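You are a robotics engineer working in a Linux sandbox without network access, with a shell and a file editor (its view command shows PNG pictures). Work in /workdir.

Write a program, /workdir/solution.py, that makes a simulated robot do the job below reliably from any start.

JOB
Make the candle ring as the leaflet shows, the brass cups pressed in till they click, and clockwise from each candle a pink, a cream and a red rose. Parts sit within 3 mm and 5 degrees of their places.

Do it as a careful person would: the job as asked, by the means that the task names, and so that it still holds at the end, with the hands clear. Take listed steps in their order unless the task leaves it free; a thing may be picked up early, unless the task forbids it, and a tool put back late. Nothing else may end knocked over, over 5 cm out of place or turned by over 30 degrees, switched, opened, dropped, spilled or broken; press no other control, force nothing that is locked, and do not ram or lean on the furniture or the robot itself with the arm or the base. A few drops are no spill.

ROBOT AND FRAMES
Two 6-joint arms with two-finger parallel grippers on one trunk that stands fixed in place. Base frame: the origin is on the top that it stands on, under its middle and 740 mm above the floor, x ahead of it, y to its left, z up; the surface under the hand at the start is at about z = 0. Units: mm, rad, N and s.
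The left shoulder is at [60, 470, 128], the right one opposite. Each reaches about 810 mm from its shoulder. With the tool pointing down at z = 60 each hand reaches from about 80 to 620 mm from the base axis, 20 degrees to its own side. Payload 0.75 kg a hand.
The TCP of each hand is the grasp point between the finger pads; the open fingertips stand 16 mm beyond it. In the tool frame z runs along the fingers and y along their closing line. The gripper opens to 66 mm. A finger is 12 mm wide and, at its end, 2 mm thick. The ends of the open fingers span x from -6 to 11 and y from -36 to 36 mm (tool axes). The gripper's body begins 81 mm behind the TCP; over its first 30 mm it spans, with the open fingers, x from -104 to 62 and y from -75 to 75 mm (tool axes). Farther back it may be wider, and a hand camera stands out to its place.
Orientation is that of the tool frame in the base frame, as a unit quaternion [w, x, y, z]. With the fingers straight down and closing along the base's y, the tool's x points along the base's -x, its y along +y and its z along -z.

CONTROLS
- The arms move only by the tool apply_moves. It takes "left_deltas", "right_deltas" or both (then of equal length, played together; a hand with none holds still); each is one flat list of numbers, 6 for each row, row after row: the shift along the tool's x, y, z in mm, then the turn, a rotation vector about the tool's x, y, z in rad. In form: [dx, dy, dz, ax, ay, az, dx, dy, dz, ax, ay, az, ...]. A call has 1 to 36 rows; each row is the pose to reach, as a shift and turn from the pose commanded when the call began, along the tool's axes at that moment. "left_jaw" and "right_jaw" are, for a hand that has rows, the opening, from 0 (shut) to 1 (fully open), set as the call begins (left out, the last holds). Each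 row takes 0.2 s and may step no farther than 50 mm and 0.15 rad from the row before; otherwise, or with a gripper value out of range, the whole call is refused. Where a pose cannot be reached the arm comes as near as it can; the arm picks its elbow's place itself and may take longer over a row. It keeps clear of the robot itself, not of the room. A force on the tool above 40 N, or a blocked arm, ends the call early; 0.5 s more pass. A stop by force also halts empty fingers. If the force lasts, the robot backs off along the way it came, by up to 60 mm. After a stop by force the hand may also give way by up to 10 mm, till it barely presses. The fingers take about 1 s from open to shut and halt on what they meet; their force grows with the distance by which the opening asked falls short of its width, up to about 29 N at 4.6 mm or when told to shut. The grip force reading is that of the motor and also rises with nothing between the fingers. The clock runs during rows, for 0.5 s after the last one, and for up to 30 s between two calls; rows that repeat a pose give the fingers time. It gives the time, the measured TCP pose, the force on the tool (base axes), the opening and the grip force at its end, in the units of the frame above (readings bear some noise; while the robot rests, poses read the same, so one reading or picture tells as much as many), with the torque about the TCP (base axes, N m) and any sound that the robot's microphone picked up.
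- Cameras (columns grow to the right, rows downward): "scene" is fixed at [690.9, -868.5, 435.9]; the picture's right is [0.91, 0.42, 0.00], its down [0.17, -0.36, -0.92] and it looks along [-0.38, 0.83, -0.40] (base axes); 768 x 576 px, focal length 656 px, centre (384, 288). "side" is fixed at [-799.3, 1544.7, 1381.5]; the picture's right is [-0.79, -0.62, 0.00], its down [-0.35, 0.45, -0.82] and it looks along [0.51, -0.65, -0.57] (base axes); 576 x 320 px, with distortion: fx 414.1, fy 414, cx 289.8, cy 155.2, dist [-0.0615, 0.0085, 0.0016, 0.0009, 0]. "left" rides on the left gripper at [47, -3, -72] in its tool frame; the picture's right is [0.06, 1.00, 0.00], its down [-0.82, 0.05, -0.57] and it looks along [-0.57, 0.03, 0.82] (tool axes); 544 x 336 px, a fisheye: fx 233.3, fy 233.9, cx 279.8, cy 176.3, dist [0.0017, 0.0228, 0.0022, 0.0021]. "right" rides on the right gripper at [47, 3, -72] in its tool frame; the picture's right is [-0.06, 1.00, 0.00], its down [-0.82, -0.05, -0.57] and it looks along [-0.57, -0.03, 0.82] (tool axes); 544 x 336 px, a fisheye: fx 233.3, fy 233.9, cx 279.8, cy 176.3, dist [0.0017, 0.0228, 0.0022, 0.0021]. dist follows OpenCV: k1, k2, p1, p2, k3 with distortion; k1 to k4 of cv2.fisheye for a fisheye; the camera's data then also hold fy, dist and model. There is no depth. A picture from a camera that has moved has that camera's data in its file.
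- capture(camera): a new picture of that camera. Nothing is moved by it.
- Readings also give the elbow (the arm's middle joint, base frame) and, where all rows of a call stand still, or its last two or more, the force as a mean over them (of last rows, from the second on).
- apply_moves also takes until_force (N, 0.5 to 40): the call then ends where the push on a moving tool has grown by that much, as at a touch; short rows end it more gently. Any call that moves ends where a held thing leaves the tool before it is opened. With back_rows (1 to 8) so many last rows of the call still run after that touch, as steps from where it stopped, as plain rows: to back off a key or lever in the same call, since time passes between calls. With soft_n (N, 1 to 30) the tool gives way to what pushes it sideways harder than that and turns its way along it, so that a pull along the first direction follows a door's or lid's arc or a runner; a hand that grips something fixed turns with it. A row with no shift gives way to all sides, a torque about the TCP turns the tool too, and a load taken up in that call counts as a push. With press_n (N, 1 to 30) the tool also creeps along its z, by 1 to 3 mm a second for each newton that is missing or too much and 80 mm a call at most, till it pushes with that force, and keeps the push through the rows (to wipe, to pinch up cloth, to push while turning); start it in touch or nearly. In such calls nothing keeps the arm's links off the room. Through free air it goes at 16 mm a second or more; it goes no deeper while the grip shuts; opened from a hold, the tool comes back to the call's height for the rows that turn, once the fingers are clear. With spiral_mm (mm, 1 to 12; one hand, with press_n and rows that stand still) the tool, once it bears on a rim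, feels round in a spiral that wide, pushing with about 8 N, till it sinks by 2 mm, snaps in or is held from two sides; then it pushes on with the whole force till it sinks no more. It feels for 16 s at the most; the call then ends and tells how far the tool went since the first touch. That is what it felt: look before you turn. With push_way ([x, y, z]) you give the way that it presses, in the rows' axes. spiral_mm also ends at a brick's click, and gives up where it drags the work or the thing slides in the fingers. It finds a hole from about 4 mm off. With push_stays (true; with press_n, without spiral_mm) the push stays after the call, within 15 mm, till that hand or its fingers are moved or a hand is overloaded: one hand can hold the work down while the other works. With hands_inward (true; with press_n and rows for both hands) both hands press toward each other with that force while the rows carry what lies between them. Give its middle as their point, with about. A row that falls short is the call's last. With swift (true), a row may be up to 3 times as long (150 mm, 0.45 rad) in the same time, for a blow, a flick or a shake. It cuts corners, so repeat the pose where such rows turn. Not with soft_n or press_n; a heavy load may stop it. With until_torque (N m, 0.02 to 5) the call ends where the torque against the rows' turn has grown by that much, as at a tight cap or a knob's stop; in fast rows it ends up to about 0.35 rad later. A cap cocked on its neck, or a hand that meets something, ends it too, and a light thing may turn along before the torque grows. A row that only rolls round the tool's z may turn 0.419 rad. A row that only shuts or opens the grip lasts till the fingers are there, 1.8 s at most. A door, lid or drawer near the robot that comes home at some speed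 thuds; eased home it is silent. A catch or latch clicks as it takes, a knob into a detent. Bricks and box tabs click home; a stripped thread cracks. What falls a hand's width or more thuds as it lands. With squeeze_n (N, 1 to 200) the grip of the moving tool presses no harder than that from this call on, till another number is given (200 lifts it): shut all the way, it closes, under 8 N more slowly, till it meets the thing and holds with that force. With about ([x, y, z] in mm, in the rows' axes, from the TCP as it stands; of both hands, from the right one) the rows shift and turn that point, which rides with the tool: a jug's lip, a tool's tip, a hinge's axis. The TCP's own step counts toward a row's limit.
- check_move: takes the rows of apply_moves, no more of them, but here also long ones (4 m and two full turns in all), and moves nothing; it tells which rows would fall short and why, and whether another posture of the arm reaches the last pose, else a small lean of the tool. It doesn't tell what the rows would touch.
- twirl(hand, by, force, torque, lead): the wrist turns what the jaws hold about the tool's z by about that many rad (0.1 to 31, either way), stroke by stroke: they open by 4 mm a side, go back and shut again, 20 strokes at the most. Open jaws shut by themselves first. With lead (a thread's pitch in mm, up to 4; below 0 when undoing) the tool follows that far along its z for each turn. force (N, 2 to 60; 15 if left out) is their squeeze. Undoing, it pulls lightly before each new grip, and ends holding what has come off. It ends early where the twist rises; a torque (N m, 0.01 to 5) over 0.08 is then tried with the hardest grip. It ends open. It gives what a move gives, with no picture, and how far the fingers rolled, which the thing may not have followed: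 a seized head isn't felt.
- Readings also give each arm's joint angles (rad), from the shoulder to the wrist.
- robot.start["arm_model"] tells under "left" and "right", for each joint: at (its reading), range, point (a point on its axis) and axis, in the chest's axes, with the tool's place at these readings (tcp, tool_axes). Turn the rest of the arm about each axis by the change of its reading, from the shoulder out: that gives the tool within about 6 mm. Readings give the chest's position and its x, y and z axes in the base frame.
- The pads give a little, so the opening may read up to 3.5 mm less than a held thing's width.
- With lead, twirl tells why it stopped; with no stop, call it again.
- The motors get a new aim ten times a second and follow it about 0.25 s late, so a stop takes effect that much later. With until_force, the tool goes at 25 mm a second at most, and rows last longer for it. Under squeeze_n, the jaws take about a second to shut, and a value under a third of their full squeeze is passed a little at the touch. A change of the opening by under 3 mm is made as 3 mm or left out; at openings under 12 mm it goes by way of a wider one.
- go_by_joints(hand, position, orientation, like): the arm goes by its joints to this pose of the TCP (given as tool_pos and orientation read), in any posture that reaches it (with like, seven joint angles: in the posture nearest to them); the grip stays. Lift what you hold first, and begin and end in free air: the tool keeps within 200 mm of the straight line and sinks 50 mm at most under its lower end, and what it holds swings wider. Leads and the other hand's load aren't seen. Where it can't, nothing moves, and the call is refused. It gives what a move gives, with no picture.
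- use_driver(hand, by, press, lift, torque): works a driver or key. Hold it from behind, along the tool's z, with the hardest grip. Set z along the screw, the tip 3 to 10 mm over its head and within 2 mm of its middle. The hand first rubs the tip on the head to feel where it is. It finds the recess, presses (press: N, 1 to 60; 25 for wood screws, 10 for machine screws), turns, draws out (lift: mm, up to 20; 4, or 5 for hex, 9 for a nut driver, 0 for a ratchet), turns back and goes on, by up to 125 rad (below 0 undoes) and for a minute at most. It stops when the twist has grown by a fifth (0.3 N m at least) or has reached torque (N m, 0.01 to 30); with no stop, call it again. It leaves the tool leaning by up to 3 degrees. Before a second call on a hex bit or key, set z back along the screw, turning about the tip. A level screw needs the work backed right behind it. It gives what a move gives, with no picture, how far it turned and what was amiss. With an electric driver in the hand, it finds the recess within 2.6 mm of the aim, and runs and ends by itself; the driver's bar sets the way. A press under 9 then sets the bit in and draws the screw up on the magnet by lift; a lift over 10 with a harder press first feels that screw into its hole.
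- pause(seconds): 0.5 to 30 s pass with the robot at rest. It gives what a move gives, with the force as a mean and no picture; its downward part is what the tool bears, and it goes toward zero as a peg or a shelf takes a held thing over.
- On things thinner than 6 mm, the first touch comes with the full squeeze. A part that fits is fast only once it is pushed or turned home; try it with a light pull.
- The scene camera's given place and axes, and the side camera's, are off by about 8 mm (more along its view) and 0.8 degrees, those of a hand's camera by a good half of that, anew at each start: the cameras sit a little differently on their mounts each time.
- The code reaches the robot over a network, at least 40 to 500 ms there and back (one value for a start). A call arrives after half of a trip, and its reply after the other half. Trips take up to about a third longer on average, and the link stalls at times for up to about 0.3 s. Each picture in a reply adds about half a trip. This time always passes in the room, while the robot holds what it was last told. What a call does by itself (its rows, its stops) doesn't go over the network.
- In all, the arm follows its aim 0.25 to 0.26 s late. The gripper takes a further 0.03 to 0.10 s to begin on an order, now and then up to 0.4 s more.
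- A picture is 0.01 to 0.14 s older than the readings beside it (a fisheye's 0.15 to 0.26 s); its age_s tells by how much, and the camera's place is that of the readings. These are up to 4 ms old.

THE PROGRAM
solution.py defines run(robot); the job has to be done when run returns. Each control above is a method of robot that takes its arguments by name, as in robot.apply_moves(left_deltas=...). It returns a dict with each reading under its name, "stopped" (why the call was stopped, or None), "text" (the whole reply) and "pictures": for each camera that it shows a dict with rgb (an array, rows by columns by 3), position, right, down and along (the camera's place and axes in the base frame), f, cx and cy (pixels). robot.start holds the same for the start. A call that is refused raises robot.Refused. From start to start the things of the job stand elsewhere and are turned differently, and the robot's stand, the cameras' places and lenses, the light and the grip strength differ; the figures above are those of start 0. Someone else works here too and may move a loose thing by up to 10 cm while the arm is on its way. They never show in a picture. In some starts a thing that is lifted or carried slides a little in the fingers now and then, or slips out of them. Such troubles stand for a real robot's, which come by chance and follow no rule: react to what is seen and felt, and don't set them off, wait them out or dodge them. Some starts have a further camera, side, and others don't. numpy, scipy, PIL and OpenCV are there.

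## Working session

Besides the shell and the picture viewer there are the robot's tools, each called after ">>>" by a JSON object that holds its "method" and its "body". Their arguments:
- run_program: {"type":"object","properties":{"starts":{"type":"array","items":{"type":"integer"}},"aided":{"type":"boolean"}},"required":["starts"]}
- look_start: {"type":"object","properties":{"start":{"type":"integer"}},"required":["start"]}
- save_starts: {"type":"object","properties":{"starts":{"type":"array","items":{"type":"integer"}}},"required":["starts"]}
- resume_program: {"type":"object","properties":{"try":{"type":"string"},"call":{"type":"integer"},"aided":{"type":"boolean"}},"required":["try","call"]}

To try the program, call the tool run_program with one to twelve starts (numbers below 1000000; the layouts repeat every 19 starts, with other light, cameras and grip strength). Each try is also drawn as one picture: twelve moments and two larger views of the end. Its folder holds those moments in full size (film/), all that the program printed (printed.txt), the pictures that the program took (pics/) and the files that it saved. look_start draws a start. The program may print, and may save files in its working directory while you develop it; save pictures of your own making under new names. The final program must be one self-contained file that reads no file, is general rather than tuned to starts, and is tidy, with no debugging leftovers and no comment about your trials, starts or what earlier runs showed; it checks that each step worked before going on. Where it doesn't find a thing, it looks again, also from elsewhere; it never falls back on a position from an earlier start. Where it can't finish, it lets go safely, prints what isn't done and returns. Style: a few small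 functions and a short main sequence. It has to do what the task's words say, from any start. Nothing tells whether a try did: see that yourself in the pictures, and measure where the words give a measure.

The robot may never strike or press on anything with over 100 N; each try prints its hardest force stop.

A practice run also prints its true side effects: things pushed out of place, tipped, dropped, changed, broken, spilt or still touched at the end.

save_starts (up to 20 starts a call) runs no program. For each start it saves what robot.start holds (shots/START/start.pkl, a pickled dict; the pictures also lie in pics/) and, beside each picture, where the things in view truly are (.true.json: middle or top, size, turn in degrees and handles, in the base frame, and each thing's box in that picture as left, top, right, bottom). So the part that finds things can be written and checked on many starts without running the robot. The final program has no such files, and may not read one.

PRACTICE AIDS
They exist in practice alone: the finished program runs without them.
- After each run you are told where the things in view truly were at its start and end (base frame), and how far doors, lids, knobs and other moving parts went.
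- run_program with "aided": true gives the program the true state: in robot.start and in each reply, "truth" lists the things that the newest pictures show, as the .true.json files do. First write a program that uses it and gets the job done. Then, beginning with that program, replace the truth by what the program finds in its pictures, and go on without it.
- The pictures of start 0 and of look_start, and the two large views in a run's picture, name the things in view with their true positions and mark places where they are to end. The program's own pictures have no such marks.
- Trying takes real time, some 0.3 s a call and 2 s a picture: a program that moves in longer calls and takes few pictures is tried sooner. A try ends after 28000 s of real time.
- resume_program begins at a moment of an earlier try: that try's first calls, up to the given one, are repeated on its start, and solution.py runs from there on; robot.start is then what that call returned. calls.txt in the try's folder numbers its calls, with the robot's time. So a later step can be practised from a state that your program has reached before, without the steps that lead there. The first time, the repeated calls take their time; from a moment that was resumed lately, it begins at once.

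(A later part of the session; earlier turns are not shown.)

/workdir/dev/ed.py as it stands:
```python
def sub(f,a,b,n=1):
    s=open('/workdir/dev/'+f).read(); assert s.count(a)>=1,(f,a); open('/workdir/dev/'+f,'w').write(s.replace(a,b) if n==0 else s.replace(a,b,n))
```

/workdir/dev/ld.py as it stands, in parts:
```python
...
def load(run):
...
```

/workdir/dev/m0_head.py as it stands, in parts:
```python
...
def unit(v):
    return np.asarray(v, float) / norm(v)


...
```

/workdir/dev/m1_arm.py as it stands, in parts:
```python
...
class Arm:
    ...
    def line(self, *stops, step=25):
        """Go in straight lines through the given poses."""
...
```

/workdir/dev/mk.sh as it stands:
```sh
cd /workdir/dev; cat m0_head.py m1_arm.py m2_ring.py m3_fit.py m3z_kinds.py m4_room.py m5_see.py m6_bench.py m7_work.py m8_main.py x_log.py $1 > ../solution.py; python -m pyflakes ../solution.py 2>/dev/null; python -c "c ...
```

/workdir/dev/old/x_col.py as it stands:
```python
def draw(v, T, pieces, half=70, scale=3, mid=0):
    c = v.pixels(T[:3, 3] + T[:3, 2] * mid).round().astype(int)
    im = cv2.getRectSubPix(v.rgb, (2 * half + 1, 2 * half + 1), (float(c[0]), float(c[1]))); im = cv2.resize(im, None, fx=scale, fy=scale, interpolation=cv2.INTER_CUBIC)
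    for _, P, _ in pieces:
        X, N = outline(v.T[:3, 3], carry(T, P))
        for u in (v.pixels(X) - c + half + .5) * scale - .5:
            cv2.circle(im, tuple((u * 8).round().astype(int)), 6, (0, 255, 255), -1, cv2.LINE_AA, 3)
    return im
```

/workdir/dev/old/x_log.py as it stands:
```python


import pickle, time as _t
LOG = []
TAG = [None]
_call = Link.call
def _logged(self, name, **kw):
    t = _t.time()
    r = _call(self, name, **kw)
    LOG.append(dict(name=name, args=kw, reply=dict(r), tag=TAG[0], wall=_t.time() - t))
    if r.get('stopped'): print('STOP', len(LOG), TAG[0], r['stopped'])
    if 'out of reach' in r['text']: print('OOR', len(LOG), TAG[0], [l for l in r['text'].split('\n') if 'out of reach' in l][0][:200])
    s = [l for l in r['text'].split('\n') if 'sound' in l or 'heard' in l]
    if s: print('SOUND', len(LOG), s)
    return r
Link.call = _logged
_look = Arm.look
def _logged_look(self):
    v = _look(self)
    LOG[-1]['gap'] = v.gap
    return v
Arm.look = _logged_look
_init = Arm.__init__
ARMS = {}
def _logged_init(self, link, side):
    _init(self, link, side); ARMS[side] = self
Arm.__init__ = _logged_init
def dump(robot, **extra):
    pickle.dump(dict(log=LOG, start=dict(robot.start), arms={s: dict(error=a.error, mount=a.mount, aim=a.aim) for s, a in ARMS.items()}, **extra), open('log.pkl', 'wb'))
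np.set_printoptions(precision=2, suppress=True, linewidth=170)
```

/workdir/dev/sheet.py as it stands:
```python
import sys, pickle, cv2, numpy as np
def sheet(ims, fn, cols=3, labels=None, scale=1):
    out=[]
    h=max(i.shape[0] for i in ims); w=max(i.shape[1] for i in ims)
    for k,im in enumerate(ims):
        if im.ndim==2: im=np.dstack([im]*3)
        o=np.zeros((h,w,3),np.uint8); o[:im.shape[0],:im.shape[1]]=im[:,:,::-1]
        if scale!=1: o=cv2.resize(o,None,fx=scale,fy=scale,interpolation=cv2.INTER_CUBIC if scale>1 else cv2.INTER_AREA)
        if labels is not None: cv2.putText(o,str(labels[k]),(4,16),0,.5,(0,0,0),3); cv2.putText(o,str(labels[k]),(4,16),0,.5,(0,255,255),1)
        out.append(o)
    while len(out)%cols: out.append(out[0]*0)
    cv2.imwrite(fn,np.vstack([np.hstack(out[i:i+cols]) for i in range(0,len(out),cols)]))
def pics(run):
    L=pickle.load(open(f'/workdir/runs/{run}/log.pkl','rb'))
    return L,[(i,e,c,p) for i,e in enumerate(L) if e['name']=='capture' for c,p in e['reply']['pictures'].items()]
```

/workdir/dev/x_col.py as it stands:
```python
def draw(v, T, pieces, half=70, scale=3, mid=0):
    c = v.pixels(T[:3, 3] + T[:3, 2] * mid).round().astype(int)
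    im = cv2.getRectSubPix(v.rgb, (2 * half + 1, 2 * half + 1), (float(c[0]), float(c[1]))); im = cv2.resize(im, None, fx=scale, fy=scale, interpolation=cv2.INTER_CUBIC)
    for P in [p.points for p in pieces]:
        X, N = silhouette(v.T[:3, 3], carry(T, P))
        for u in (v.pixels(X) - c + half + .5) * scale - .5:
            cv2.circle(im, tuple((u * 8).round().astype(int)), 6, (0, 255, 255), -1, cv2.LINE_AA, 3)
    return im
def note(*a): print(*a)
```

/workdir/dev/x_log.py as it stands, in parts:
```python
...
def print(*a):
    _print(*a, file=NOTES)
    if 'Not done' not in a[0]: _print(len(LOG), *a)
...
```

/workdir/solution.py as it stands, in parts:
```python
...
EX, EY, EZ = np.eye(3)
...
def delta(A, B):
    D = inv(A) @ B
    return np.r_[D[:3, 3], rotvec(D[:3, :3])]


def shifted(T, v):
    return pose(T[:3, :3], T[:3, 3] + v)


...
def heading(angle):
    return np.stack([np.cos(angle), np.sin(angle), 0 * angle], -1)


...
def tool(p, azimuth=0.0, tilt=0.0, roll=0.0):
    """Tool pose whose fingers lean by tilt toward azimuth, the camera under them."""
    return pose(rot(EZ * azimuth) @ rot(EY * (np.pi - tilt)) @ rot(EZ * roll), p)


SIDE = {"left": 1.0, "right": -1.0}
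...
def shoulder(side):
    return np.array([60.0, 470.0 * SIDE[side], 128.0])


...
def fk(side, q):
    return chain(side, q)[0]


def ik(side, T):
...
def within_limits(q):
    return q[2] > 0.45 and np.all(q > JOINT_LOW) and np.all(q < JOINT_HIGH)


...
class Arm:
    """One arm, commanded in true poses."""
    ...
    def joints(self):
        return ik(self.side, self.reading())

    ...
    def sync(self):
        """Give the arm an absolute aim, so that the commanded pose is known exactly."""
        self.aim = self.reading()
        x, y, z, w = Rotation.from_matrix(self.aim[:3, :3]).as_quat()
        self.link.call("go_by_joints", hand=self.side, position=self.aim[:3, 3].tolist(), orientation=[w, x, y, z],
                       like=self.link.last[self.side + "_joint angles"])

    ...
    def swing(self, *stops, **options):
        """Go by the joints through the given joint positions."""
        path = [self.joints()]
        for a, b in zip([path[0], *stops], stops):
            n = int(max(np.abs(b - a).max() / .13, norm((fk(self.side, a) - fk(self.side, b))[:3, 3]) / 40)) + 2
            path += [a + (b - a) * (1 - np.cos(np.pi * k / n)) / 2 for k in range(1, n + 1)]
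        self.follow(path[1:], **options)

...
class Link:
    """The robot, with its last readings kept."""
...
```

```bash
cd /workdir/dev; cat p1.py; cat > q1.py <<'E'
import pickle,glob,re,collections
c=collections.Counter(); ex={}
for f in sorted(glob.glob('/workdir/runs/0[12]*/log.pkl')):
    if int(f.split('/')[-2][:3])<18: continue
    D=pickle.load(open(f,'rb'))
    for e in D['log']:
        if e['name']=='check_move':
            t=e['reply']['text']; k=re.sub(r'-?[\d.]+','N',t)[:260]; c[k]+=1; ex[k]=t
for k,n in c.most_common(25): print(n,ex[k][:500],'\n')
E
python q1.py | cut -c1-600
```

```text
def run(robot):
    link = Link(robot); out = []
    for side in ('right',):
        arm = Arm.__new__(Arm); arm.link = link; arm.side = side; arm.error = np.zeros(len(ERROR_SPREAD)); arm.sync()
        arm.swing(ik(side, tool([260, 330 * SIDE[side], 200])))
        rng = np.random.default_rng(0)
        for n in range(700):
            r, az = rng.uniform(130, 230), -SIDE[side] * rng.uniform(-.6, 1.9)
            p = shoulder(side) * [1, 1, 0] + r * heading(np.array(az)) + EZ * rng.uniform(12, 26)
            lean, tilt = rng.uniform(-np.pi, np.pi), rng.uniform(0, .8)
            T = tool(p, lean, tilt, az - lean + rng.uniform(-2.6, 2.6))
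            if not (within_limits(ik(side, T)) and within_limits(ik(side, drawn_back(T, 65)))): continue
            path = [tool(shoulder(side) * [1, 1, 0] + 240 * heading(np.array(az)) + EZ * 150, az), drawn_back(T, 65), T]
            t = robot.check_move(**{side + '_deltas': np.concatenate([delta(arm.aim, X) for X in path]).tolist()})['text']
            out.append((side, T, t))
            if n < 12: print(round(r), t[:400])
    pickle.dump(out, open('probe.pkl', 'wb'))
1358 left hand would fall short: row 7, 8 (row 7: the arm would meet the robot's body; short by 56.0 mm and 0.0 rad; no clear posture reaches the last pose from here; it does with the tool turned by [-0.105, 0.471, -0.175] rad about the base axes) 

1287 left hand would fall short: row 7, 8 (row 7: the arm would meet the robot's body; short by 65.0 mm and 0.0 rad; no clear posture reaches the last pose from here) 

1097 right hand would fall short: row 6, 7, 8 (row 6: the arm would meet the other arm; short by 82.0 mm and 0.332 rad; no clear posture reaches the last pose from here; it does with the tool turned by [0.244, -0.454, -0.087] rad about the base axes) 

868 every row is in reach 

476 left hand would fall short: row 7, 8 (row 7: the arm would meet the robot's body; short by 49.0 mm and 0.0 rad; another posture of the arm reaches the last pose) 

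313 right hand would fall short: row 7, 8 (row 7: the arm would meet the robot's body; short by 34.0 mm and 0.017 rad; no clear posture reaches the last pose from here; it does with the tool turned by [-0.262, 0.0, 0.0] rad about the base axes) 

269 right hand would fall short: row 6, 7, 8 (row 6: the arm would meet the other arm; short by 90.0 mm and 0.349 rad; no clear posture reaches the last pose from here) 

269 left hand would fall short: row 6, 7, 8 (row 6: joint 6 at its end (1 is at the shoulder); short by 2.0 mm and 0.75 rad; no clear posture reaches the last pose from here) 

223 right hand would fall short: row 7, 8 (row 7: the arm would meet the robot's body; short by 83.0 mm and 0.035 rad; no clear posture reaches the last pose from here) 

186 right hand would fall short: row 3, 4, 5, 6, 7, 8 (row 3: the arm would meet the other arm; short by 14.0 mm and 0.052 rad; another posture of the arm reaches the last pose) 

164 left hand would fall short: row 6, 7, 8 (row 6: joint 6 at its end (1 is at the shoulder); short by 4.0 mm and 1.065 rad; no clear posture reaches the last pose from here; it does with the tool turned by [0.175, 0.384, 0.314] rad about the base axes) 

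157 right hand would fall short: row 4, 5, 6, 7, 8 (row 4: the arm would meet the other arm; short by 4.0 mm and 0.017 rad; another posture of the arm reaches the last pose) 

153 left hand would fall short: row 6, 7, 8 (row 6: joint 6 at its end (1 is at the shoulder); short by 4.0 mm and 1.536 rad; another posture of the arm reaches the last pose) 

102 left hand would fall short: row 4, 5, 6, 7, 8 (row 4: the arm would meet the other arm; short by 19.0 mm and 0.105 rad; no clear posture reaches the last pose from here; it does with the tool turned by [-0.122, -0.14, 0.192] rad about the base axes) 

90 right hand would fall short: row 5, 6, 7, 8 (row 5: the arm would meet the other arm; short by 20.0 mm and 0.087 rad; no clear posture reaches the last pose from here; it does with the tool turned by [0.122, -0.209, 0.105] rad about the base axes) 

85 left hand would fall short: row 4, 5, 6, 7, 8 (row 4: the arm would meet the other arm; short by 29.0 mm and 0.175 rad; another posture of the arm reaches the last pose) 

77 right hand would fall short: row 5, 6, 7, 8 (row 5: joint 6 at its end (1 is at the shoulder); short by 30.0 mm and 2.059 rad; no clear posture reaches the last pose from here) 

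74 left hand would fall short: row 6, 7, 8 (row 6: the arm would meet the robot's body; short by 4.0 mm and 1.588 rad; no clear posture reaches the last pose from here) 

57 right hand would fall short: row 6, 7, 8 (row 6: the arm would meet the other arm; short by 26.0 mm and 0.087 rad; another posture of the arm reaches the last pose) 

53 right hand would fall short: row 6, 7, 8 (row 6: joint 6 at its end (1 is at the shoulder); short by 18.0 mm and 0.82 rad; another posture of the arm reaches the last pose) 

47 right hand would fall short: row 4, 5, 6, 7, 8 (row 4: the arm would meet the other arm; short by 26.0 mm and 0.122 rad; no clear posture reaches the last pose from here; it does with the tool turned by [0.209, -0.07, -0.14] rad about the base axes) 

39 left hand would fall short: row 6, 7, 8 (row 6: the arm would meet the other arm; short by 4.0 mm and 0.035 rad; no clear posture reaches the last pose from here; it does with the tool turned by [0.192, -0.175, -0.017] rad about the base axes) 

34 left hand would fall short: row 5, 6, 7, 8 (row 5: the arm would meet the other arm; short by 6.0 mm and 0.017 rad; no clear posture reaches the last pose from here; it does with the tool turned by [-0.227, 0.087, -0.105] rad about the base axes) 

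33 left hand would fall short: row 5, 6, 7, 8 (row 5: joint 6 at its end (1 is at the shoulder); short by 3.0 mm and 1.955 rad; another posture of the arm reaches the last pose) 

33 right hand would fall short: row 4, 5, 6, 7, 8 (row 4: the arm would meet the robot's body; short by 36.0 mm and 0.367 rad; no clear posture reaches the last pose from here; it does with the tool turned by [0.035, 0.489, 0.175] rad about the base axes) 
```

```bash
cd /workdir/dev; for s in 3 9 17; do python pr.py 021_start$s | cut -c1-420; done
```

```text
126 survey: 18 loose
126 cup 0: C1 pick r(237,-208,12) r9 s0.8 g26 M0.4/1 Hl7 Hr26 M0.5/2 M0.5/1J0.5/0 L3 L7 P8 P13 P18 ♪ P23 P28
197 cup 4: pick r(482,-189,13) r9 s0.8 g26 M0.5/2 T4 Hl7 Hr26 M0.5/2 M0.6/1J0.5/0 L3 L5 P8 P13 P18 ♪ P23 P28
269 cup 8: pick r(217,-383,13) r9 s0.8 g26 M0.7/1 M0.5/1J0.5/0 L3 L6 P8 P13 ♪ P18 P23
326 collar 0: C1 pick r(100,-230,8) r9 s0.7 g34 M0.7/2 L-0 L0 O1 O1
366 collar 4: C1 pick r(371,-506,7) r9 s0.7 g33 T2 M0.4/1 L0 L1 O2? O6?
410 collar 8: pick r(225,-509,8) r9 s0.7 g34 M0.5/2 L9 M0.5/2 L1 L1 O2 O1
468 red rose 3: pick l(105,103,21) r9 s0.8 g35 M0.6/3 Hr4 Hl42 M0.7/7 M0.8/2J0.7/1 L-3 L-1 O2 O4
545 red rose 7: C28 pick l(429,306,22) r9 s0.7 g36 M0.6/5 T-0 Hr4 Hl43 M0.7/7 M0.6/3J0.6/0 L-1 L-1 O3 O4
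642 red rose 11: C28 pick l(8,173,22) r9 s0.8 g36 M0.6/3 T9 Hr4 Hl42 M0.7/3 M0.7/2J0.6/1 L-0 L-1 O1 O2
738 cream rose 2: C97 pick l(297,415,20) r9 s0.0
  !! Trouble: a cream rose is not where it was
969 survey: 10 loose
969 cream rose 2: C12 pick l(317,507,19) r9 s0.7 g35 DOWN(140,45)
1007 cream rose 2: C108 pick l(140,45,24) r9 s0.5 g35 DOWN(140,46)
1143 cream rose 2: C128 pick l(140,46,24) r9 s0.5 g35 DOWN(140,45)
1301 cream rose 2: C133 pick l(140,45,23) r9 s0.5 g35 DOWN(140,45)
1463 cream rose 2: C127 pick l(140,45,23) r9 s0.5 g35 DOWN(141,45)
1620 cream rose 2: C127 pick l(141,45,24) r9 s0.5 g35 DOWN(141,45)
1777 cream rose 2: C131 pick l(141,45,23) r9 s0.5 g35 DOWN(140,44)
1937 cream rose 2: C134 pick l(140,44,23) r9 s0.5 g35 DOWN(140,46)
2101 cream rose 2: C131 pick l(140,46,23) r9 s0.5 g35 DOWN(139,45)
2261 cream rose 2: C130 pick l(139,45,23) r9 s0.5 g35 DOWN(141,45)
2421 cream rose 2: C123 pick l(141,45,23) r9 s0.5 g35 DOWN(140,45)
2574 cream rose 2: C131 pick l(140,45,23) r9 s0.5 g35 DOWN(140,45)
2735 cream rose 2: C129 pick l(140,45,23) r9 s0.5 g35 DOWN(140,44)
2894 cream rose 2: C131 pick l(140,44,22) r9 s0.5 g35 DOWN(141,45)
3055 cream rose 2: C130 pick l(141,45,23) r9 s0.5 g35 DOWN(141,45)
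3214 cream rose 2: C134 pick l(141,45,23) r9 s0.5 g35 DOWN(141,44)
3381 end t=2151 9 [315.62 -47.98  -0.03]

126 survey: 18 loose
126 cup 0: C1 pick r(122,-184,14) r9 s0.8 g26 M0.6/1 Hl7 Hr26 M0.6/1 M0.6/0J0.6/0 L1 L2 P8 ♪ P13 P18
200 cup 4: pick r(352,-436,13) r8 s0.8 g26 M0.6/1 T4 Hl7 Hr26 M0.6/1 M0.5/1J0.6/0 L3 L5 P8 P13 ♪ P18 P23
267 cup 8: pick r(542,-159,13) r9 s0.8 g26 M0.6/1 T0 Hl8 Hr26 M0.6/2 M0.5/2J0.5/0 L1 L5 P8 ♪ P13 P18
333 collar 0: C3 pick r(236,-198,8) r9 s0.7 g33 M0.7/2 L-1 L1 O2 O1
377 collar 4: C1 pick r(226,-379,9) r9 s0.7 g34 M0.7/2 L-1 L0 O1? O1?
426 collar 8: pick r(118,-37,8) r9 s0.7 g34 M0.7/2 L11 M0.7/2 L12 M0.6/1 L10 M0.5/1 L2 L-2 O5 O1?
511 red rose 3: pick l(340,265,65) r9 s0.8 g36 M0.7/5 M0.6/1J0.6/0 L-0 L-2 O3 O3
559 red rose 7: pick l(500,271,20) r9 s0.6 g36 M0.6/2 T-1 Hr4 Hl42 M0.5/1 M0.7/2J0.6/1 L0 L0 O3 O3
629 red rose 11: pick l(283,457,22) r4 s0.7 g35 M0.6/6 T-1 Hr4 Hl41 M0.5/4 M0.5/1J0.5/1 L-0 L-1 O3 O4
707 cream rose 2: C52 pick l(489,366,21) r9 s0.5 g35 DOWN(151,-18)
785 cream rose 2: C64 pick r(151,-18,23) r9 s0.7 g36 M0.7/2 M0.8/2J0.7/1 L0 L-2 O5 O3
908 cream rose 6: C51 pick l(205,435,19) r1 s0.6 C153
  !! Trouble: a cream rose is not where it was
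1252 survey: 8 loose
1252 cream rose 6: C11 pick l(205,435,22) r4 s0.6 C183
  !! Trouble: a cream rose is not where it was
1583 survey: 8 loose
1583 cream rose 6: C23 pick l(205,435,20) r2 s0.6 C153
  !! Trouble: a cream rose is not where it was
1895 survey: 8 loose
1895 cream rose 6: C14 pick l(205,435,22) r4 s0.6 C168
  !! Trouble: a cream rose is not where it was
2217 survey: 8 loose
2217 cream rose 6: C18 pick l(205,435,20) r2 s0.5 C67 STOP(the force on the tool passed its limit at 47 N (the readings)
  !! Trouble: the left arm stopped: stopped in row 5 (left hand): the force on the tool passed its limit at 47 N (the readings are from after the stop); th
2452 survey: 8 loose
2452 cream rose 6: C202 pick l(401,133,26) r-1 s0.4 g36 M0.5/8 T-2 Hr4 Hl41 M0.5/1 M0.5/2J0.6/3 L1 L-0 O2 O3
2723 cream rose 10: C200 pick l(200,434,23) r-2 s0.5 C208 ~ STOP(the force on the tool passed its limit at 40 N (the readings)
  !! Trouble: the left arm stopped: stopped in row 3 (left hand): the force on the tool passed its limit at 40 N (the readings are from after the stop); th
3277 survey: 7 loose
3277 cream rose 10: C255 pick l(200,434,21) r-4 s0.6 C214
  !! Trouble: a cream rose is not where it was
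3758 end t=3429 11 [358.64  -2.6   -0.01]

126 survey: 18 loose
126 cup 0: pick r(153,-207,14) r9 s0.8 g26 M0.5/0 Hl7 Hr26 M0.5/2 M0.5/1J0.4/1 L2 L6 P8 P13 P18 ♪ P23 P28
189 cup 4: pick r(452,-374,13) r8 s0.8 g26 M0.6/1 T2 Hl7 Hr26 M0.5/2 M0.6/1J0.5/0 L2 L2 P8 P13 ♪ P18 P23
259 cup 8: pick r(521,-172,13) r9 s0.8 g26 M0.5/2 T-1 Hl7 Hr26 M0.5/2 M0.6/0J0.5/0 L2 L4 P8 P13 ♪ P18 P23
328 collar 0: C74 pick r(-3,-217,9) r9 s0.6 g34 M0.7/1 L-0 L-1 O1 O0
441 collar 4: C74 pick r(219,-371,8) r9 s0.6 g34 M0.2/2 L8 M0.6/2 L4 L15 t take that pose from this pos M0.5/3 T2 DOWN(139,-173)
580 collar 4: C73 pick l(139,-173,10) r9 s0.7 g34 M0.5/2 L1 L-1 O2? O2
692 collar 8: C73
  !! Trouble: no collar is in sight and reach
891 survey: 13 loose
891 collar 8: C71
  !! Trouble: no collar is in sight and reach
1084 survey: 13 loose
1084 collar 8: C76
  !! Trouble: no collar is in sight and reach
1282 survey: 13 loose
1282 collar 8: C65
  !! Trouble: no collar is in sight and reach
1469 survey: 13 loose
1469 collar 8: C68
  !! Trouble: no collar is in sight and reach
1659 survey: 13 loose
1659 collar 8: C62
  !! Trouble: no collar is in sight and reach
1843 survey: 13 loose
1843 collar 8: C64
  !! Trouble: no collar is in sight and reach
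1907 end t=2098 5 [303.78 -51.61  -0.01]
```

```bash
cd /workdir/dev; cp -r . /tmp/dev_ctx7_backup 2>/dev/null; mkdir -p old/c7; cp m*.py x_log.py old/c7/; cat > p2.py <<'E'
def run(robot):
    link = Link(robot); out = []; arms = {}
    for side in SIDE:
        arms[side] = arm = Arm(link, side); arm.sync()
    arms['left'].swing(ik('left', tool([290, 400, 270]))); arms['right'].swing(ik('right', tool([290, -400, 270])))
    rng = np.random.default_rng(int(link.last['pictures']['left']['rgb'].sum()) if 'left' in link.last.get('pictures', {}) else int(robot.start['pictures']['left']['rgb'].sum()))
    while len(out) < 800:
        side = ['left', 'right'][len(out) % 2]; arm = arms[side]
        trunk = rng.random() < .25
        az = SIDE[side] * rng.uniform(-.3, 1.9) if trunk else -SIDE[side] * rng.uniform(-.6, 1.9)
        centre = np.zeros(3) if trunk else shoulder(side) * [1, 1, 0]
        z = rng.uniform(8, 30) if rng.random() < .7 else rng.uniform(30, 130)
        lean, tilt = rng.uniform(-np.pi, np.pi), rng.uniform(0, 1.1)
        roll = rng.uniform(-np.pi, np.pi) if rng.random() < .6 else rng.normal() * .1
        radii = (200 if trunk else 240) - 5 * np.arange(27)
        Ts = [tool(centre + r * heading(np.array(az)) + EZ * z, lean, tilt, roll) for r in radii]
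        Ts = [T for k, T in enumerate(Ts) if all(within_limits(ik(side, X)) for X in Ts[:k + 1])]
        if len(Ts) < 14: continue
        path = [fk(side, q) for q in np.linspace(arm.joints(), ik(side, shifted(Ts[0], EZ * 60)), 10)[1:]] + Ts
        t = robot.check_move(**{side + '_deltas': np.concatenate([delta(arm.aim, X) for X in path]).tolist()})['text']
        out.append((side, trunk, np.array(Ts), t))
    pickle.dump(out, open('probe.pkl', 'wb'))
E
sh mk.sh p2.py; cp ../solution.py /tmp/probe_solution.py
```

```text
(no output)
```

>>> {"method": "run_program", "body": {"starts": [0,1,2,3]}}

```text
start 0: the program crashed; ended at 1 s after 1 calls; force stops 0; side effects: none; picture: runs/022_start0/film.png
truly, at the start (base frame, mm): moss ring middle [355.0, -5.0, 18.0], turned -90.0 degrees; leaf collar middle [138.0, -146.0, 8.0], turned -147.0 degrees; candle middle [405.0, -202.0, 61.0], turned -93.0 degrees; leaf collar middle [180.0, -266.0, 8.0], turned 177.0 degrees; candle middle [401.0, -270.0, 61.0], turned -93.0 degrees; leaf collar middle [368.0, -453.0, 8.0], turned 136.0 degrees; candle middle [397.0, -338.0, 61.0], turned -93.0 degrees; rose head middle [151.0, 22.0, 22.0], turned -173.0 degrees; rose head middle [382.0, 452.0, 21.0], turned 74.0 degrees; rose head middle [430.0, 193.0, 47.0], turned -39.0 degrees; rose head middle [103.0, 130.0, 22.0], turned -104.0 degrees; rose head middle [352.0, 474.0, 21.0], turned -66.0 degrees; rose head middle [337.0, 338.0, 47.0], turned -95.0 degrees; rose head middle [449.0, 353.0, 22.0], turned 35.0 degrees; rose head middle [334.0, 192.0, 47.0], turned 47.0 degrees; rose head middle [131.0, 273.0, 22.0], turned 78.0 degrees
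truly, at the end (base frame, mm): moss ring middle [355.0, -5.0, 18.0], turned -90.0 degrees; leaf collar middle [138.0, -146.0, 8.0], turned -147.0 degrees; candle middle [405.0, -202.0, 61.0], turned -93.0 degrees; leaf collar middle [180.0, -266.0, 8.0], turned 177.0 degrees; candle middle [401.0, -270.0, 61.0], turned -93.0 degrees; leaf collar middle [368.0, -453.0, 8.0], turned 136.0 degrees; candle middle [397.0, -338.0, 61.0], turned -93.0 degrees; rose head middle [151.0, 22.0, 22.0], turned -173.0 degrees; rose head middle [382.0, 452.0, 21.0], turned 74.0 degrees; rose head middle [430.0, 193.0, 47.0], turned -39.0 degrees; rose head middle [103.0, 130.0, 22.0], turned -104.0 degrees; rose head middle [352.0, 474.0, 21.0], turned -66.0 degrees; rose head middle [337.0, 338.0, 47.0], turned -95.0 degrees; rose head middle [449.0, 353.0, 22.0], turned 35.0 degrees; rose head middle [334.0, 192.0, 47.0], turned 47.0 degrees; rose head middle [131.0, 273.0, 22.0], turned 78.0 degrees
Traceback (most recent call last):
  File "solution.py", line 1441, in run
    arms[side] = arm = Arm(link, side); arm.sync()
                       ~~~^^^^^^^^^^^^
  File "solution.py", line 230, in __init__
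    self.mount = inv(self.aim) @ View(link.last["pictures"][side]).read
                                      ~~~~~~~~~~~~~~~~~~~~~^^^^^^
KeyError: 'right'

start 1: the program crashed; ended at 1 s after 1 calls; force stops 0; side effects: none; picture: runs/022_start1/film.png
truly, at the start (base frame, mm): moss ring middle [379.0, -2.0, 18.0], turned -91.0 degrees; leaf collar middle [261.0, -195.0, 8.0], turned -94.0 degrees; candle middle [417.0, -207.0, 61.0], turned -87.0 degrees; leaf collar middle [159.0, -277.0, 8.0], turned -11.0 degrees; candle middle [421.0, -275.0, 61.0], turned -87.0 degrees; leaf collar middle [447.0, -441.0, 8.0], turned -153.0 degrees; candle middle [424.0, -343.0, 61.0], turned -87.0 degrees; rose head middle [139.0, -79.0, 22.0], turned 59.0 degrees; rose head middle [224.0, 288.0, 27.0], turned -61.0 degrees; rose head middle [333.0, 191.0, 47.0], turned 151.0 degrees; rose head middle [195.0, 62.0, 22.0], turned 69.0 degrees; rose head middle [231.0, 455.0, 22.0], turned -128.0 degrees; rose head middle [96.0, 318.0, 22.0], turned -67.0 degrees; rose head middle [410.0, 340.0, 47.0], turned -24.0 degrees; rose head middle [417.0, 447.0, 22.0], turned -124.0 degrees; rose head middle [480.0, 304.0, 22.0], turned 2.0 degrees
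truly, at the end (base frame, mm): moss ring middle [379.0, -2.0, 18.0], turned -91.0 degrees; leaf collar middle [261.0, -195.0, 8.0], turned -94.0 degrees; candle middle [417.0, -207.0, 61.0], turned -87.0 degrees; leaf collar middle [159.0, -277.0, 8.0], turned -11.0 degrees; candle middle [421.0, -275.0, 61.0], turned -87.0 degrees; leaf collar middle [447.0, -441.0, 8.0], turned -153.0 degrees; candle middle [424.0, -343.0, 61.0], turned -87.0 degrees; rose head middle [139.0, -79.0, 22.0], turned 59.0 degrees; rose head middle [224.0, 288.0, 27.0], turned -61.0 degrees; rose head middle [333.0, 191.0, 47.0], turned 151.0 degrees; rose head middle [195.0, 62.0, 22.0], turned 69.0 degrees; rose head middle [231.0, 455.0, 22.0], turned -128.0 degrees; rose head middle [96.0, 318.0, 22.0], turned -67.0 degrees; rose head middle [410.0, 340.0, 47.0], turned -24.0 degrees; rose head middle [417.0, 447.0, 22.0], turned -124.0 degrees; rose head middle [480.0, 304.0, 22.0], turned 2.0 degrees
Traceback (most recent call last):
  File "solution.py", line 1441, in run
    arms[side] = arm = Arm(link, side); arm.sync()
                       ~~~^^^^^^^^^^^^
  File "solution.py", line 230, in __init__
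    self.mount = inv(self.aim) @ View(link.last["pictures"][side]).read
                                      ~~~~~~~~~~~~~~~~~~~~~^^^^^^
KeyError: 'right'

start 2: the program crashed; ended at 1 s after 1 calls; force stops 0; side effects: none; picture: runs/022_start2/film.png
truly, at the start (base frame, mm): moss ring middle [390.0, 0.0, 18.0], turned -90.0 degrees; leaf collar middle [204.0, -202.0, 8.0], turned -104.0 degrees; candle middle [415.0, -217.0, 61.0], turned -88.0 degrees; leaf collar middle [202.0, -70.0, 8.0], turned -93.0 degrees; candle middle [417.0, -285.0, 61.0], turned -88.0 degrees; leaf collar middle [302.0, -442.0, 8.0], turned 175.0 degrees; candle middle [419.0, -353.0, 61.0], turned -88.0 degrees; rose head middle [100.0, 70.0, 22.0], turned -76.0 degrees; rose head middle [253.0, 376.0, 27.0], turned -148.0 degrees; rose head middle [494.0, 312.0, 22.0], turned -92.0 degrees; rose head middle [65.0, 241.0, 22.0], turned -70.0 degrees; rose head middle [485.0, 192.0, 22.0], turned 161.0 degrees; rose head middle [199.0, 325.0, 22.0], turned 176.0 degrees; rose head middle [480.0, 426.0, 22.0], turned 23.0 degrees; rose head middle [334.0, 192.0, 47.0], turned 47.0 degrees; rose head middle [370.0, 428.0, 22.0], turned 35.0 degrees
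truly, at the end (base frame, mm): moss ring middle [390.0, 0.0, 18.0], turned -90.0 degrees; leaf collar middle [204.0, -202.0, 8.0], turned -104.0 degrees; candle middle [415.0, -217.0, 61.0], turned -88.0 degrees; leaf collar middle [202.0, -70.0, 8.0], turned -93.0 degrees; candle middle [417.0, -285.0, 61.0], turned -88.0 degrees; leaf collar middle [302.0, -442.0, 8.0], turned 175.0 degrees; candle middle [419.0, -353.0, 61.0], turned -88.0 degrees; rose head middle [100.0, 70.0, 22.0], turned -76.0 degrees; rose head middle [253.0, 376.0, 27.0], turned -148.0 degrees; rose head middle [494.0, 312.0, 22.0], turned -92.0 degrees; rose head middle [65.0, 241.0, 22.0], turned -70.0 degrees; rose head middle [485.0, 192.0, 22.0], turned 161.0 degrees; rose head middle [199.0, 325.0, 22.0], turned 176.0 degrees; rose head middle [480.0, 426.0, 22.0], turned 23.0 degrees; rose head middle [334.0, 192.0, 47.0], turned 47.0 degrees; rose head middle [370.0, 428.0, 22.0], turned 35.0 degrees
Traceback (most recent call last):
  File "solution.py", line 1441, in run
    arms[side] = arm = Arm(link, side); arm.sync()
                       ~~~^^^^^^^^^^^^
  File "solution.py", line 230, in __init__
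    self.mount = inv(self.aim) @ View(link.last["pictures"][side]).read
                                      ~~~~~~~~~~~~~~~~~~~~~^^^^^^
KeyError: 'right'

start 3: the program crashed; ended at 1 s after 1 calls; force stops 0; side effects: none; picture: runs/022_start3/film.png
truly, at the start (base frame, mm): moss ring middle [315.0, -49.0, 18.0], turned -92.0 degrees; leaf collar middle [100.0, -230.0, 8.0], turned -43.0 degrees; candle middle [379.0, -257.0, 61.0], turned -90.0 degrees; leaf collar middle [370.0, -507.0, 8.0], turned 151.0 degrees; candle middle [379.0, -325.0, 61.0], turned -90.0 degrees; leaf collar middle [225.0, -509.0, 8.0], turned -171.0 degrees; candle middle [379.0, -393.0, 61.0], turned -90.0 degrees; rose head middle [118.0, 85.0, 22.0], turned -145.0 degrees; rose head middle [212.0, 290.0, 47.0], turned -19.0 degrees; rose head middle [106.0, -93.0, 22.0], turned -177.0 degrees; rose head middle [0.0, 156.0, 22.0], turned 154.0 degrees; rose head middle [111.0, 338.0, 22.0], turned 93.0 degrees; rose head middle [443.0, 145.0, 22.0], turned -5.0 degrees; rose head middle [410.0, 305.0, 26.0], turned 91.0 degrees; rose head middle [288.0, 395.0, 22.0], turned 151.0 degrees; rose head middle [210.0, 215.0, 47.0], turned 118.0 degrees
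truly, at the end (base frame, mm): moss ring middle [315.0, -49.0, 18.0], turned -92.0 degrees; leaf collar middle [100.0, -230.0, 8.0], turned -43.0 degrees; candle middle [379.0, -257.0, 61.0], turned -90.0 degrees; leaf collar middle [370.0, -507.0, 8.0], turned 151.0 degrees; candle middle [379.0, -325.0, 61.0], turned -90.0 degrees; leaf collar middle [225.0, -509.0, 8.0], turned -171.0 degrees; candle middle [379.0, -393.0, 61.0], turned -90.0 degrees; rose head middle [118.0, 85.0, 22.0], turned -145.0 degrees; rose head middle [212.0, 290.0, 47.0], turned -19.0 degrees; rose head middle [106.0, -93.0, 22.0], turned -177.0 degrees; rose head middle [0.0, 156.0, 22.0], turned 154.0 degrees; rose head middle [111.0, 338.0, 22.0], turned 93.0 degrees; rose head middle [443.0, 145.0, 22.0], turned -5.0 degrees; rose head middle [410.0, 305.0, 26.0], turned 91.0 degrees; rose head middle [288.0, 395.0, 22.0], turned 151.0 degrees; rose head middle [210.0, 215.0, 47.0], turned 118.0 degrees
Traceback (most recent call last):
  File "solution.py", line 1441, in run
    arms[side] = arm = Arm(link, side); arm.sync()
                       ~~~^^^^^^^^^^^^
  File "solution.py", line 230, in __init__
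    self.mount = inv(self.aim) @ View(link.last["pictures"][side]).read
                                      ~~~~~~~~~~~~~~~~~~~~~^^^^^^
KeyError: 'right'
```

```bash
cd /workdir/dev; python - <<'E'
from ed import sub
sub('p2.py',"""    for side in SIDE:
        arms[side] = arm = Arm(link, side); arm.sync()
""","""    arms = {side: Arm(link, side) for side in SIDE}
    for arm in arms.values(): arm.sync()
""")
sub('p2.py',"int(link.last['pictures']['left']['rgb'].sum()) if 'left' in link.last.get('pictures', {}) else ","")
E
sh mk.sh p2.py
```

```text
(no output)
```

>>> {"method": "run_program", "body": {"starts": [0,1,2,3]}}

```text
start 0: the program ran to its end; ended at 296 s after 804 calls; force stops 0; side effects: none; picture: runs/023_start0/film.png
truly, at the start (base frame, mm): moss ring middle [355.0, -5.0, 18.0], turned -90.0 degrees; leaf collar middle [138.0, -146.0, 8.0], turned -147.0 degrees; candle middle [405.0, -202.0, 61.0], turned -93.0 degrees; leaf collar middle [180.0, -266.0, 8.0], turned 177.0 degrees; candle middle [401.0, -270.0, 61.0], turned -93.0 degrees; leaf collar middle [368.0, -453.0, 8.0], turned 136.0 degrees; candle middle [397.0, -338.0, 61.0], turned -93.0 degrees; rose head middle [151.0, 22.0, 22.0], turned -173.0 degrees; rose head middle [382.0, 452.0, 21.0], turned 74.0 degrees; rose head middle [430.0, 193.0, 47.0], turned -39.0 degrees; rose head middle [103.0, 130.0, 22.0], turned -104.0 degrees; rose head middle [352.0, 474.0, 21.0], turned -66.0 degrees; rose head middle [337.0, 338.0, 47.0], turned -95.0 degrees; rose head middle [449.0, 353.0, 22.0], turned 35.0 degrees; rose head middle [334.0, 192.0, 47.0], turned 47.0 degrees; rose head middle [131.0, 273.0, 22.0], turned 78.0 degrees
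truly, at the end (base frame, mm): moss ring middle [355.0, -5.0, 18.0], turned -90.0 degrees; leaf collar middle [138.0, -146.0, 8.0], turned -147.0 degrees; candle middle [405.0, -202.0, 61.0], turned -93.0 degrees; leaf collar middle [180.0, -266.0, 8.0], turned 177.0 degrees; candle middle [401.0, -270.0, 61.0], turned -93.0 degrees; leaf collar middle [368.0, -453.0, 8.0], turned 136.0 degrees; candle middle [397.0, -338.0, 61.0], turned -93.0 degrees; rose head middle [151.0, 22.0, 22.0], turned -173.0 degrees; rose head middle [382.0, 452.0, 21.0], turned 74.0 degrees; rose head middle [430.0, 193.0, 47.0], turned -39.0 degrees; rose head middle [103.0, 130.0, 22.0], turned -104.0 degrees; rose head middle [352.0, 474.0, 21.0], turned -66.0 degrees; rose head middle [337.0, 338.0, 47.0], turned -95.0 degrees; rose head middle [449.0, 353.0, 22.0], turned 35.0 degrees; rose head middle [334.0, 192.0, 47.0], turned 47.0 degrees; rose head middle [131.0, 273.0, 22.0], turned 78.0 degrees

start 1: the program ran to its end; ended at 97 s after 804 calls; force stops 0; side effects: none; picture: runs/023_start1/film.png
truly, at the start (base frame, mm): moss ring middle [379.0, -2.0, 18.0], turned -91.0 degrees; leaf collar middle [261.0, -195.0, 8.0], turned -94.0 degrees; candle middle [417.0, -207.0, 61.0], turned -87.0 degrees; leaf collar middle [159.0, -277.0, 8.0], turned -11.0 degrees; candle middle [421.0, -275.0, 61.0], turned -87.0 degrees; leaf collar middle [447.0, -441.0, 8.0], turned -153.0 degrees; candle middle [424.0, -343.0, 61.0], turned -87.0 degrees; rose head middle [139.0, -79.0, 22.0], turned 59.0 degrees; rose head middle [224.0, 288.0, 27.0], turned -61.0 degrees; rose head middle [333.0, 191.0, 47.0], turned 151.0 degrees; rose head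 middle [195.0, 62.0, 22.0], turned 69.0 degrees; rose head middle [231.0, 455.0, 22.0], turned -128.0 degrees; rose head middle [96.0, 318.0, 22.0], turned -67.0 degrees; rose head middle [410.0, 340.0, 47.0], turned -24.0 degrees; rose head middle [417.0, 447.0, 22.0], turned -124.0 degrees; rose head middle [480.0, 304.0, 22.0], turned 2.0 degrees
truly, at the end (base frame, mm): moss ring middle [379.0, -2.0, 18.0], turned -91.0 degrees; leaf collar middle [261.0, -195.0, 8.0], turned -94.0 degrees; candle middle [417.0, -207.0, 61.0], turned -87.0 degrees; leaf collar middle [159.0, -277.0, 8.0], turned -11.0 degrees; candle middle [421.0, -275.0, 61.0], turned -87.0 degrees; leaf collar middle [447.0, -441.0, 8.0], turned -153.0 degrees; candle middle [424.0, -343.0, 61.0], turned -87.0 degrees; rose head middle [139.0, -79.0, 22.0], turned 59.0 degrees; rose head middle [224.0, 288.0, 27.0], turned -61.0 degrees; rose head middle [333.0, 191.0, 47.0], turned 151.0 degrees; rose head middle [195.0, 62.0, 22.0], turned 69.0 degrees; rose head middle [231.0, 455.0, 22.0], turned -128.0 degrees; rose head middle [96.0, 318.0, 22.0], turned -67.0 degrees; rose head middle [410.0, 340.0, 47.0], turned -24.0 degrees; rose head middle [417.0, 447.0, 22.0], turned -124.0 degrees; rose head middle [480.0, 304.0, 22.0], turned 2.0 degrees

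start 2: the program ran to its end; ended at 128 s after 804 calls; force stops 0; side effects: none; picture: runs/023_start2/film.png
truly, at the start (base frame, mm): moss ring middle [390.0, 0.0, 18.0], turned -90.0 degrees; leaf collar middle [204.0, -202.0, 8.0], turned -104.0 degrees; candle middle [415.0, -217.0, 61.0], turned -88.0 degrees; leaf collar middle [202.0, -70.0, 8.0], turned -93.0 degrees; candle middle [417.0, -285.0, 61.0], turned -88.0 degrees; leaf collar middle [302.0, -442.0, 8.0], turned 175.0 degrees; candle middle [419.0, -353.0, 61.0], turned -88.0 degrees; rose head middle [100.0, 70.0, 22.0], turned -76.0 degrees; rose head middle [253.0, 376.0, 27.0], turned -148.0 degrees; rose head middle [494.0, 312.0, 22.0], turned -92.0 degrees; rose head middle [65.0, 241.0, 22.0], turned -70.0 degrees; rose head middle [485.0, 192.0, 22.0], turned 161.0 degrees; rose head middle [199.0, 325.0, 22.0], turned 176.0 degrees; rose head middle [480.0, 426.0, 22.0], turned 23.0 degrees; rose head middle [334.0, 192.0, 47.0], turned 47.0 degrees; rose head middle [370.0, 428.0, 22.0], turned 35.0 degrees
truly, at the end (base frame, mm): moss ring middle [390.0, 0.0, 18.0], turned -90.0 degrees; leaf collar middle [204.0, -202.0, 8.0], turned -104.0 degrees; candle middle [415.0, -217.0, 61.0], turned -88.0 degrees; leaf collar middle [202.0, -70.0, 8.0], turned -93.0 degrees; candle middle [417.0, -285.0, 61.0], turned -88.0 degrees; leaf collar middle [302.0, -442.0, 8.0], turned 175.0 degrees; candle middle [419.0, -353.0, 61.0], turned -88.0 degrees; rose head middle [100.0, 70.0, 22.0], turned -76.0 degrees; rose head middle [253.0, 376.0, 27.0], turned -148.0 degrees; rose head middle [494.0, 312.0, 22.0], turned -92.0 degrees; rose head middle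 [65.0, 241.0, 22.0], turned -70.0 degrees; rose head middle [485.0, 192.0, 22.0], turned 161.0 degrees; rose head middle [199.0, 325.0, 22.0], turned 176.0 degrees; rose head middle [480.0, 426.0, 22.0], turned 23.0 degrees; rose head middle [334.0, 192.0, 47.0], turned 47.0 degrees; rose head middle [370.0, 428.0, 22.0], turned 35.0 degrees

start 3: the program ran to its end; ended at 69 s after 804 calls; force stops 0; side effects: none; picture: runs/023_start3/film.png
truly, at the start (base frame, mm): moss ring middle [315.0, -49.0, 18.0], turned -92.0 degrees; leaf collar middle [100.0, -230.0, 8.0], turned -43.0 degrees; candle middle [379.0, -257.0, 61.0], turned -90.0 degrees; leaf collar middle [370.0, -507.0, 8.0], turned 151.0 degrees; candle middle [379.0, -325.0, 61.0], turned -90.0 degrees; leaf collar middle [225.0, -509.0, 8.0], turned -171.0 degrees; candle middle [379.0, -393.0, 61.0], turned -90.0 degrees; rose head middle [118.0, 85.0, 22.0], turned -145.0 degrees; rose head middle [212.0, 290.0, 47.0], turned -19.0 degrees; rose head middle [106.0, -93.0, 22.0], turned -177.0 degrees; rose head middle [0.0, 156.0, 22.0], turned 154.0 degrees; rose head middle [111.0, 338.0, 22.0], turned 93.0 degrees; rose head middle [443.0, 145.0, 22.0], turned -5.0 degrees; rose head middle [410.0, 305.0, 26.0], turned 91.0 degrees; rose head middle [288.0, 395.0, 22.0], turned 151.0 degrees; rose head middle [210.0, 215.0, 47.0], turned 118.0 degrees
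truly, at the end (base frame, mm): moss ring middle [315.0, -49.0, 18.0], turned -92.0 degrees; leaf collar middle [100.0, -230.0, 8.0], turned -43.0 degrees; candle middle [379.0, -257.0, 61.0], turned -90.0 degrees; leaf collar middle [370.0, -507.0, 8.0], turned 151.0 degrees; candle middle [379.0, -325.0, 61.0], turned -90.0 degrees; leaf collar middle [225.0, -509.0, 8.0], turned -171.0 degrees; candle middle [379.0, -393.0, 61.0], turned -90.0 degrees; rose head middle [118.0, 85.0, 22.0], turned -145.0 degrees; rose head middle [212.0, 290.0, 47.0], turned -19.0 degrees; rose head middle [106.0, -93.0, 22.0], turned -177.0 degrees; rose head middle [0.0, 156.0, 22.0], turned 154.0 degrees; rose head middle [111.0, 338.0, 22.0], turned 93.0 degrees; rose head middle [443.0, 145.0, 22.0], turned -5.0 degrees; rose head middle [410.0, 305.0, 26.0], turned 91.0 degrees; rose head middle [288.0, 395.0, 22.0], turned 151.0 degrees; rose head middle [210.0, 215.0, 47.0], turned 118.0 degrees
```

```bash
cd /workdir/dev; cat > q2.py <<'E'
from ld import *
import re, collections
P=[p for f in sorted(glob.glob('/workdir/runs/023*/probe.pkl')) for p in pickle.load(open(f,'rb'))]
c=collections.Counter(); B=[]; FREE=[]
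for side,trunk,Ts,t in P:
    m=re.search(r'\(row (\d+): ([^;]*);',t)
    if not m: c[trunk,'free']+=1; FREE+= [(side,T) for T in Ts[-1:]]; continue
    k=int(m[1])-10
    c[trunk,m[2],k>0]+=1
    if k>0 and 'body' in m[2]:
        s=re.search(r'short by ([\d.]+) mm and ([\d.]+) rad',t)
        B.append((side,trunk,Ts[k-1],Ts[k],float(s[1]),float(s[2])))
for k in sorted(c,key=str): print(k,c[k])
pickle.dump((B,FREE),open('bound.pkl','wb'))
print(np.percentile([b[4] for b in B],[0,10,50,90,100]),np.percentile([b[5] for b in B],[0,10,50,90,100]))
print([p[3][:300] for p in P[:6]])
E
python q2.py
```

```text
(False, "the arm would meet the robot's body", False) 16
(False, "the arm would meet the robot's body", True) 1908
(False, 'free') 176
(False, 'joint 6 at its end (1 is at the shoulder)', False) 263
(True, "the arm can't take that pose from this posture", False) 3
(True, "the arm would meet the robot's body", False) 13
(True, "the arm would meet the robot's body", True) 455
(True, 'free') 177
(True, 'joint 4 at its end (1 is at the shoulder)', False) 4
(True, 'joint 5 at its end (1 is at the shoulder)', False) 7
(True, 'joint 5, 6 at its end (1 is at the shoulder)', False) 2
(True, 'joint 6 at its end (1 is at the shoulder)', False) 176
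[3. 3. 5. 7. 9.] [0. 0. 0. 0. 0.]
["left hand would fall short: row 25, 26, 27, 28, 29, 30, 31, 32, 33, 34, 35, 36 (row 25: the arm would meet the robot's body; short by 6.0 mm and 0.0 rad; no clear posture reaches the last pose from here)", "right hand would fall short: row 28, 29, 30, 31, 32, 33, 34, 35, 36 (row 28: the arm would meet the robot's body; short by 4.0 mm and 0.0 rad; no clear posture reaches the last pose from here)", 'left hand would fall short: row 9, 10, 11, 12, 13, 14, 15, 16, 17, 18, 19, 20, 21, 22, 23, 24, 25, 26, 27, 28, 29, 30, 31, 32, 33, 34, 35, 36 (row 9: joint 6 at its end (1 is at the shoulder); short by 4.0 mm and 0.663 rad; no clear posture reaches the last pose from here)', "right hand would fall short: row 30, 31, 32, 33, 34, 35, 36 (row 30: the arm would meet the robot's body; short by 5.0 mm and 0.0 rad; no clear posture reaches the last pose from here)", "left hand would fall short: row 24, 25, 26, 27, 28, 29, 30, 31, 32, 33, 34, 35, 36 (row 24: the arm would meet the robot's body; short by 6.0 mm and 0.0 rad; no clear posture reaches the last pose from here)", "right hand would fall short: row 15, 16, 17, 18, 19, 20, 21, 22, 23, 24, 25, 26, 27 (row 15: the arm would meet the robot's body; short by 6.0 mm and 0.0 rad; no clear posture reaches the last pose from here)"]
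```

View /workdir/start0/pics/000_side.png

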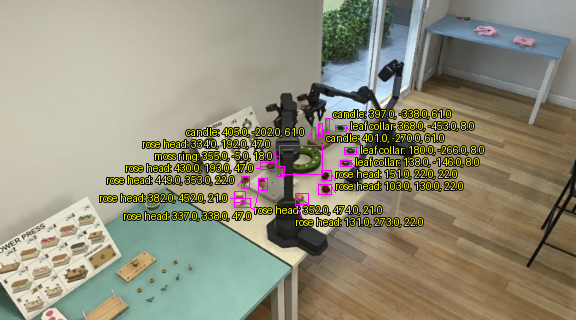

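```bash
cd /workdir/dev; cat > q3.py <<'E'
from ld import *
B,FREE=pickle.load(open('bound.pkl','rb'))
def bpose(b):
    side,trunk,A,T,s,_=b; return shifted(T,unit((A-T)[:3,3])*s)
import matplotlib
E
python -c "import matplotlib" ; cat plot.py | head -30; cat > q3.py <<'E'
from ld import *
B,FREE=pickle.load(open('bound.pkl','rb'))
def bpose(b):
    side,trunk,A,T,s,_=b; return shifted(T,unit((A-T)[:3,3])*s)
S=[(b[0],bpose(b)) for b in B if not b[1]]
img=np.full((900,1500,3),255,np.uint8)
for side,T in S:
    p=T[:3,3]-shoulder(side)*[1,1,0]; p[1]*=-SIDE[side]
    tilt=np.arccos(-T[2,2]); col=(0,0,255) if tilt<.3 else (0,160,0) if tilt<.7 else (255,0,0)
    if p[2]<30: cv2.circle(img,(int(200+p[0]*2),int(600-p[1]*2)),2,col,-1)
    cv2.circle(img,(int(800+np.hypot(*p[:2])*2.5),int(800-p[2]*5)),2,col,-1)
for r in (100,150,200): cv2.circle(img,(200,600),2*r,(0,0,0),1); cv2.line(img,(int(800+r*2.5),0),(int(800+r*2.5),900),(0,0,0))
cv2.imwrite('/workdir/v/a.png',img)
E
python q3.py
```

```text
import numpy as np, cv2
def plots(series, fn, w=520, h=260, cols=3):
    """series: list of (title, [(x,y),...])"""
    ims=[]
    C=[(200,0,0),(0,0,220),(0,150,0),(0,140,255),(160,0,160),(0,0,0),(150,150,0)]
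    for title, ss in series:
        im=np.full((h,w,3),255,np.uint8)
        X=np.concatenate([np.asarray(s[0],float) for s in ss]); Y=np.concatenate([np.asarray(s[1],float) for s in ss])
        x0,x1,y0,y1=X.min(),X.max()+1e-9,Y.min(),Y.max()+1e-9
        for k,s in enumerate(ss):
            P=np.c_[60+(np.asarray(s[0])-x0)/(x1-x0)*(w-70),h-25-(np.asarray(s[1])-y0)/(y1-y0)*(h-50)].astype(np.int32)
            if len(s)<3: cv2.polylines(im,[P],False,C[k%7],1,cv2.LINE_AA)
            for p in P: cv2.circle(im,tuple(int(v) for v in p),2,C[k%7],-1)
        for f in np.linspace(0,1,5):
            yy=int(h-25-f*(h-50)); cv2.putText(im,'%.4g'%(y0+f*(y1-y0)),(2,yy+4),0,.38,(0,0,0)); cv2.line(im,(55,yy),(60,yy),(0,0,0))
            cv2.putText(im,'%.4g'%(x0+f*(x1-x0)),(int(45+f*(w-80)),h-8),0,.38,(0,0,0))
        cv2.putText(im,title,(70,15),0,.5,(0,0,0)); ims.append(im)
    while len(ims)%cols: ims.append(np.full((h,w,3),255,np.uint8))
    cv2.imwrite(fn,np.vstack([np.hstack(ims[i:i+cols]) for i in range(0,len(ims),cols)]))Traceback (most recent call last):
  File "<string>", line 1, in <module>
    import matplotlib
ModuleNotFoundError: No module named 'matplotlib'
```

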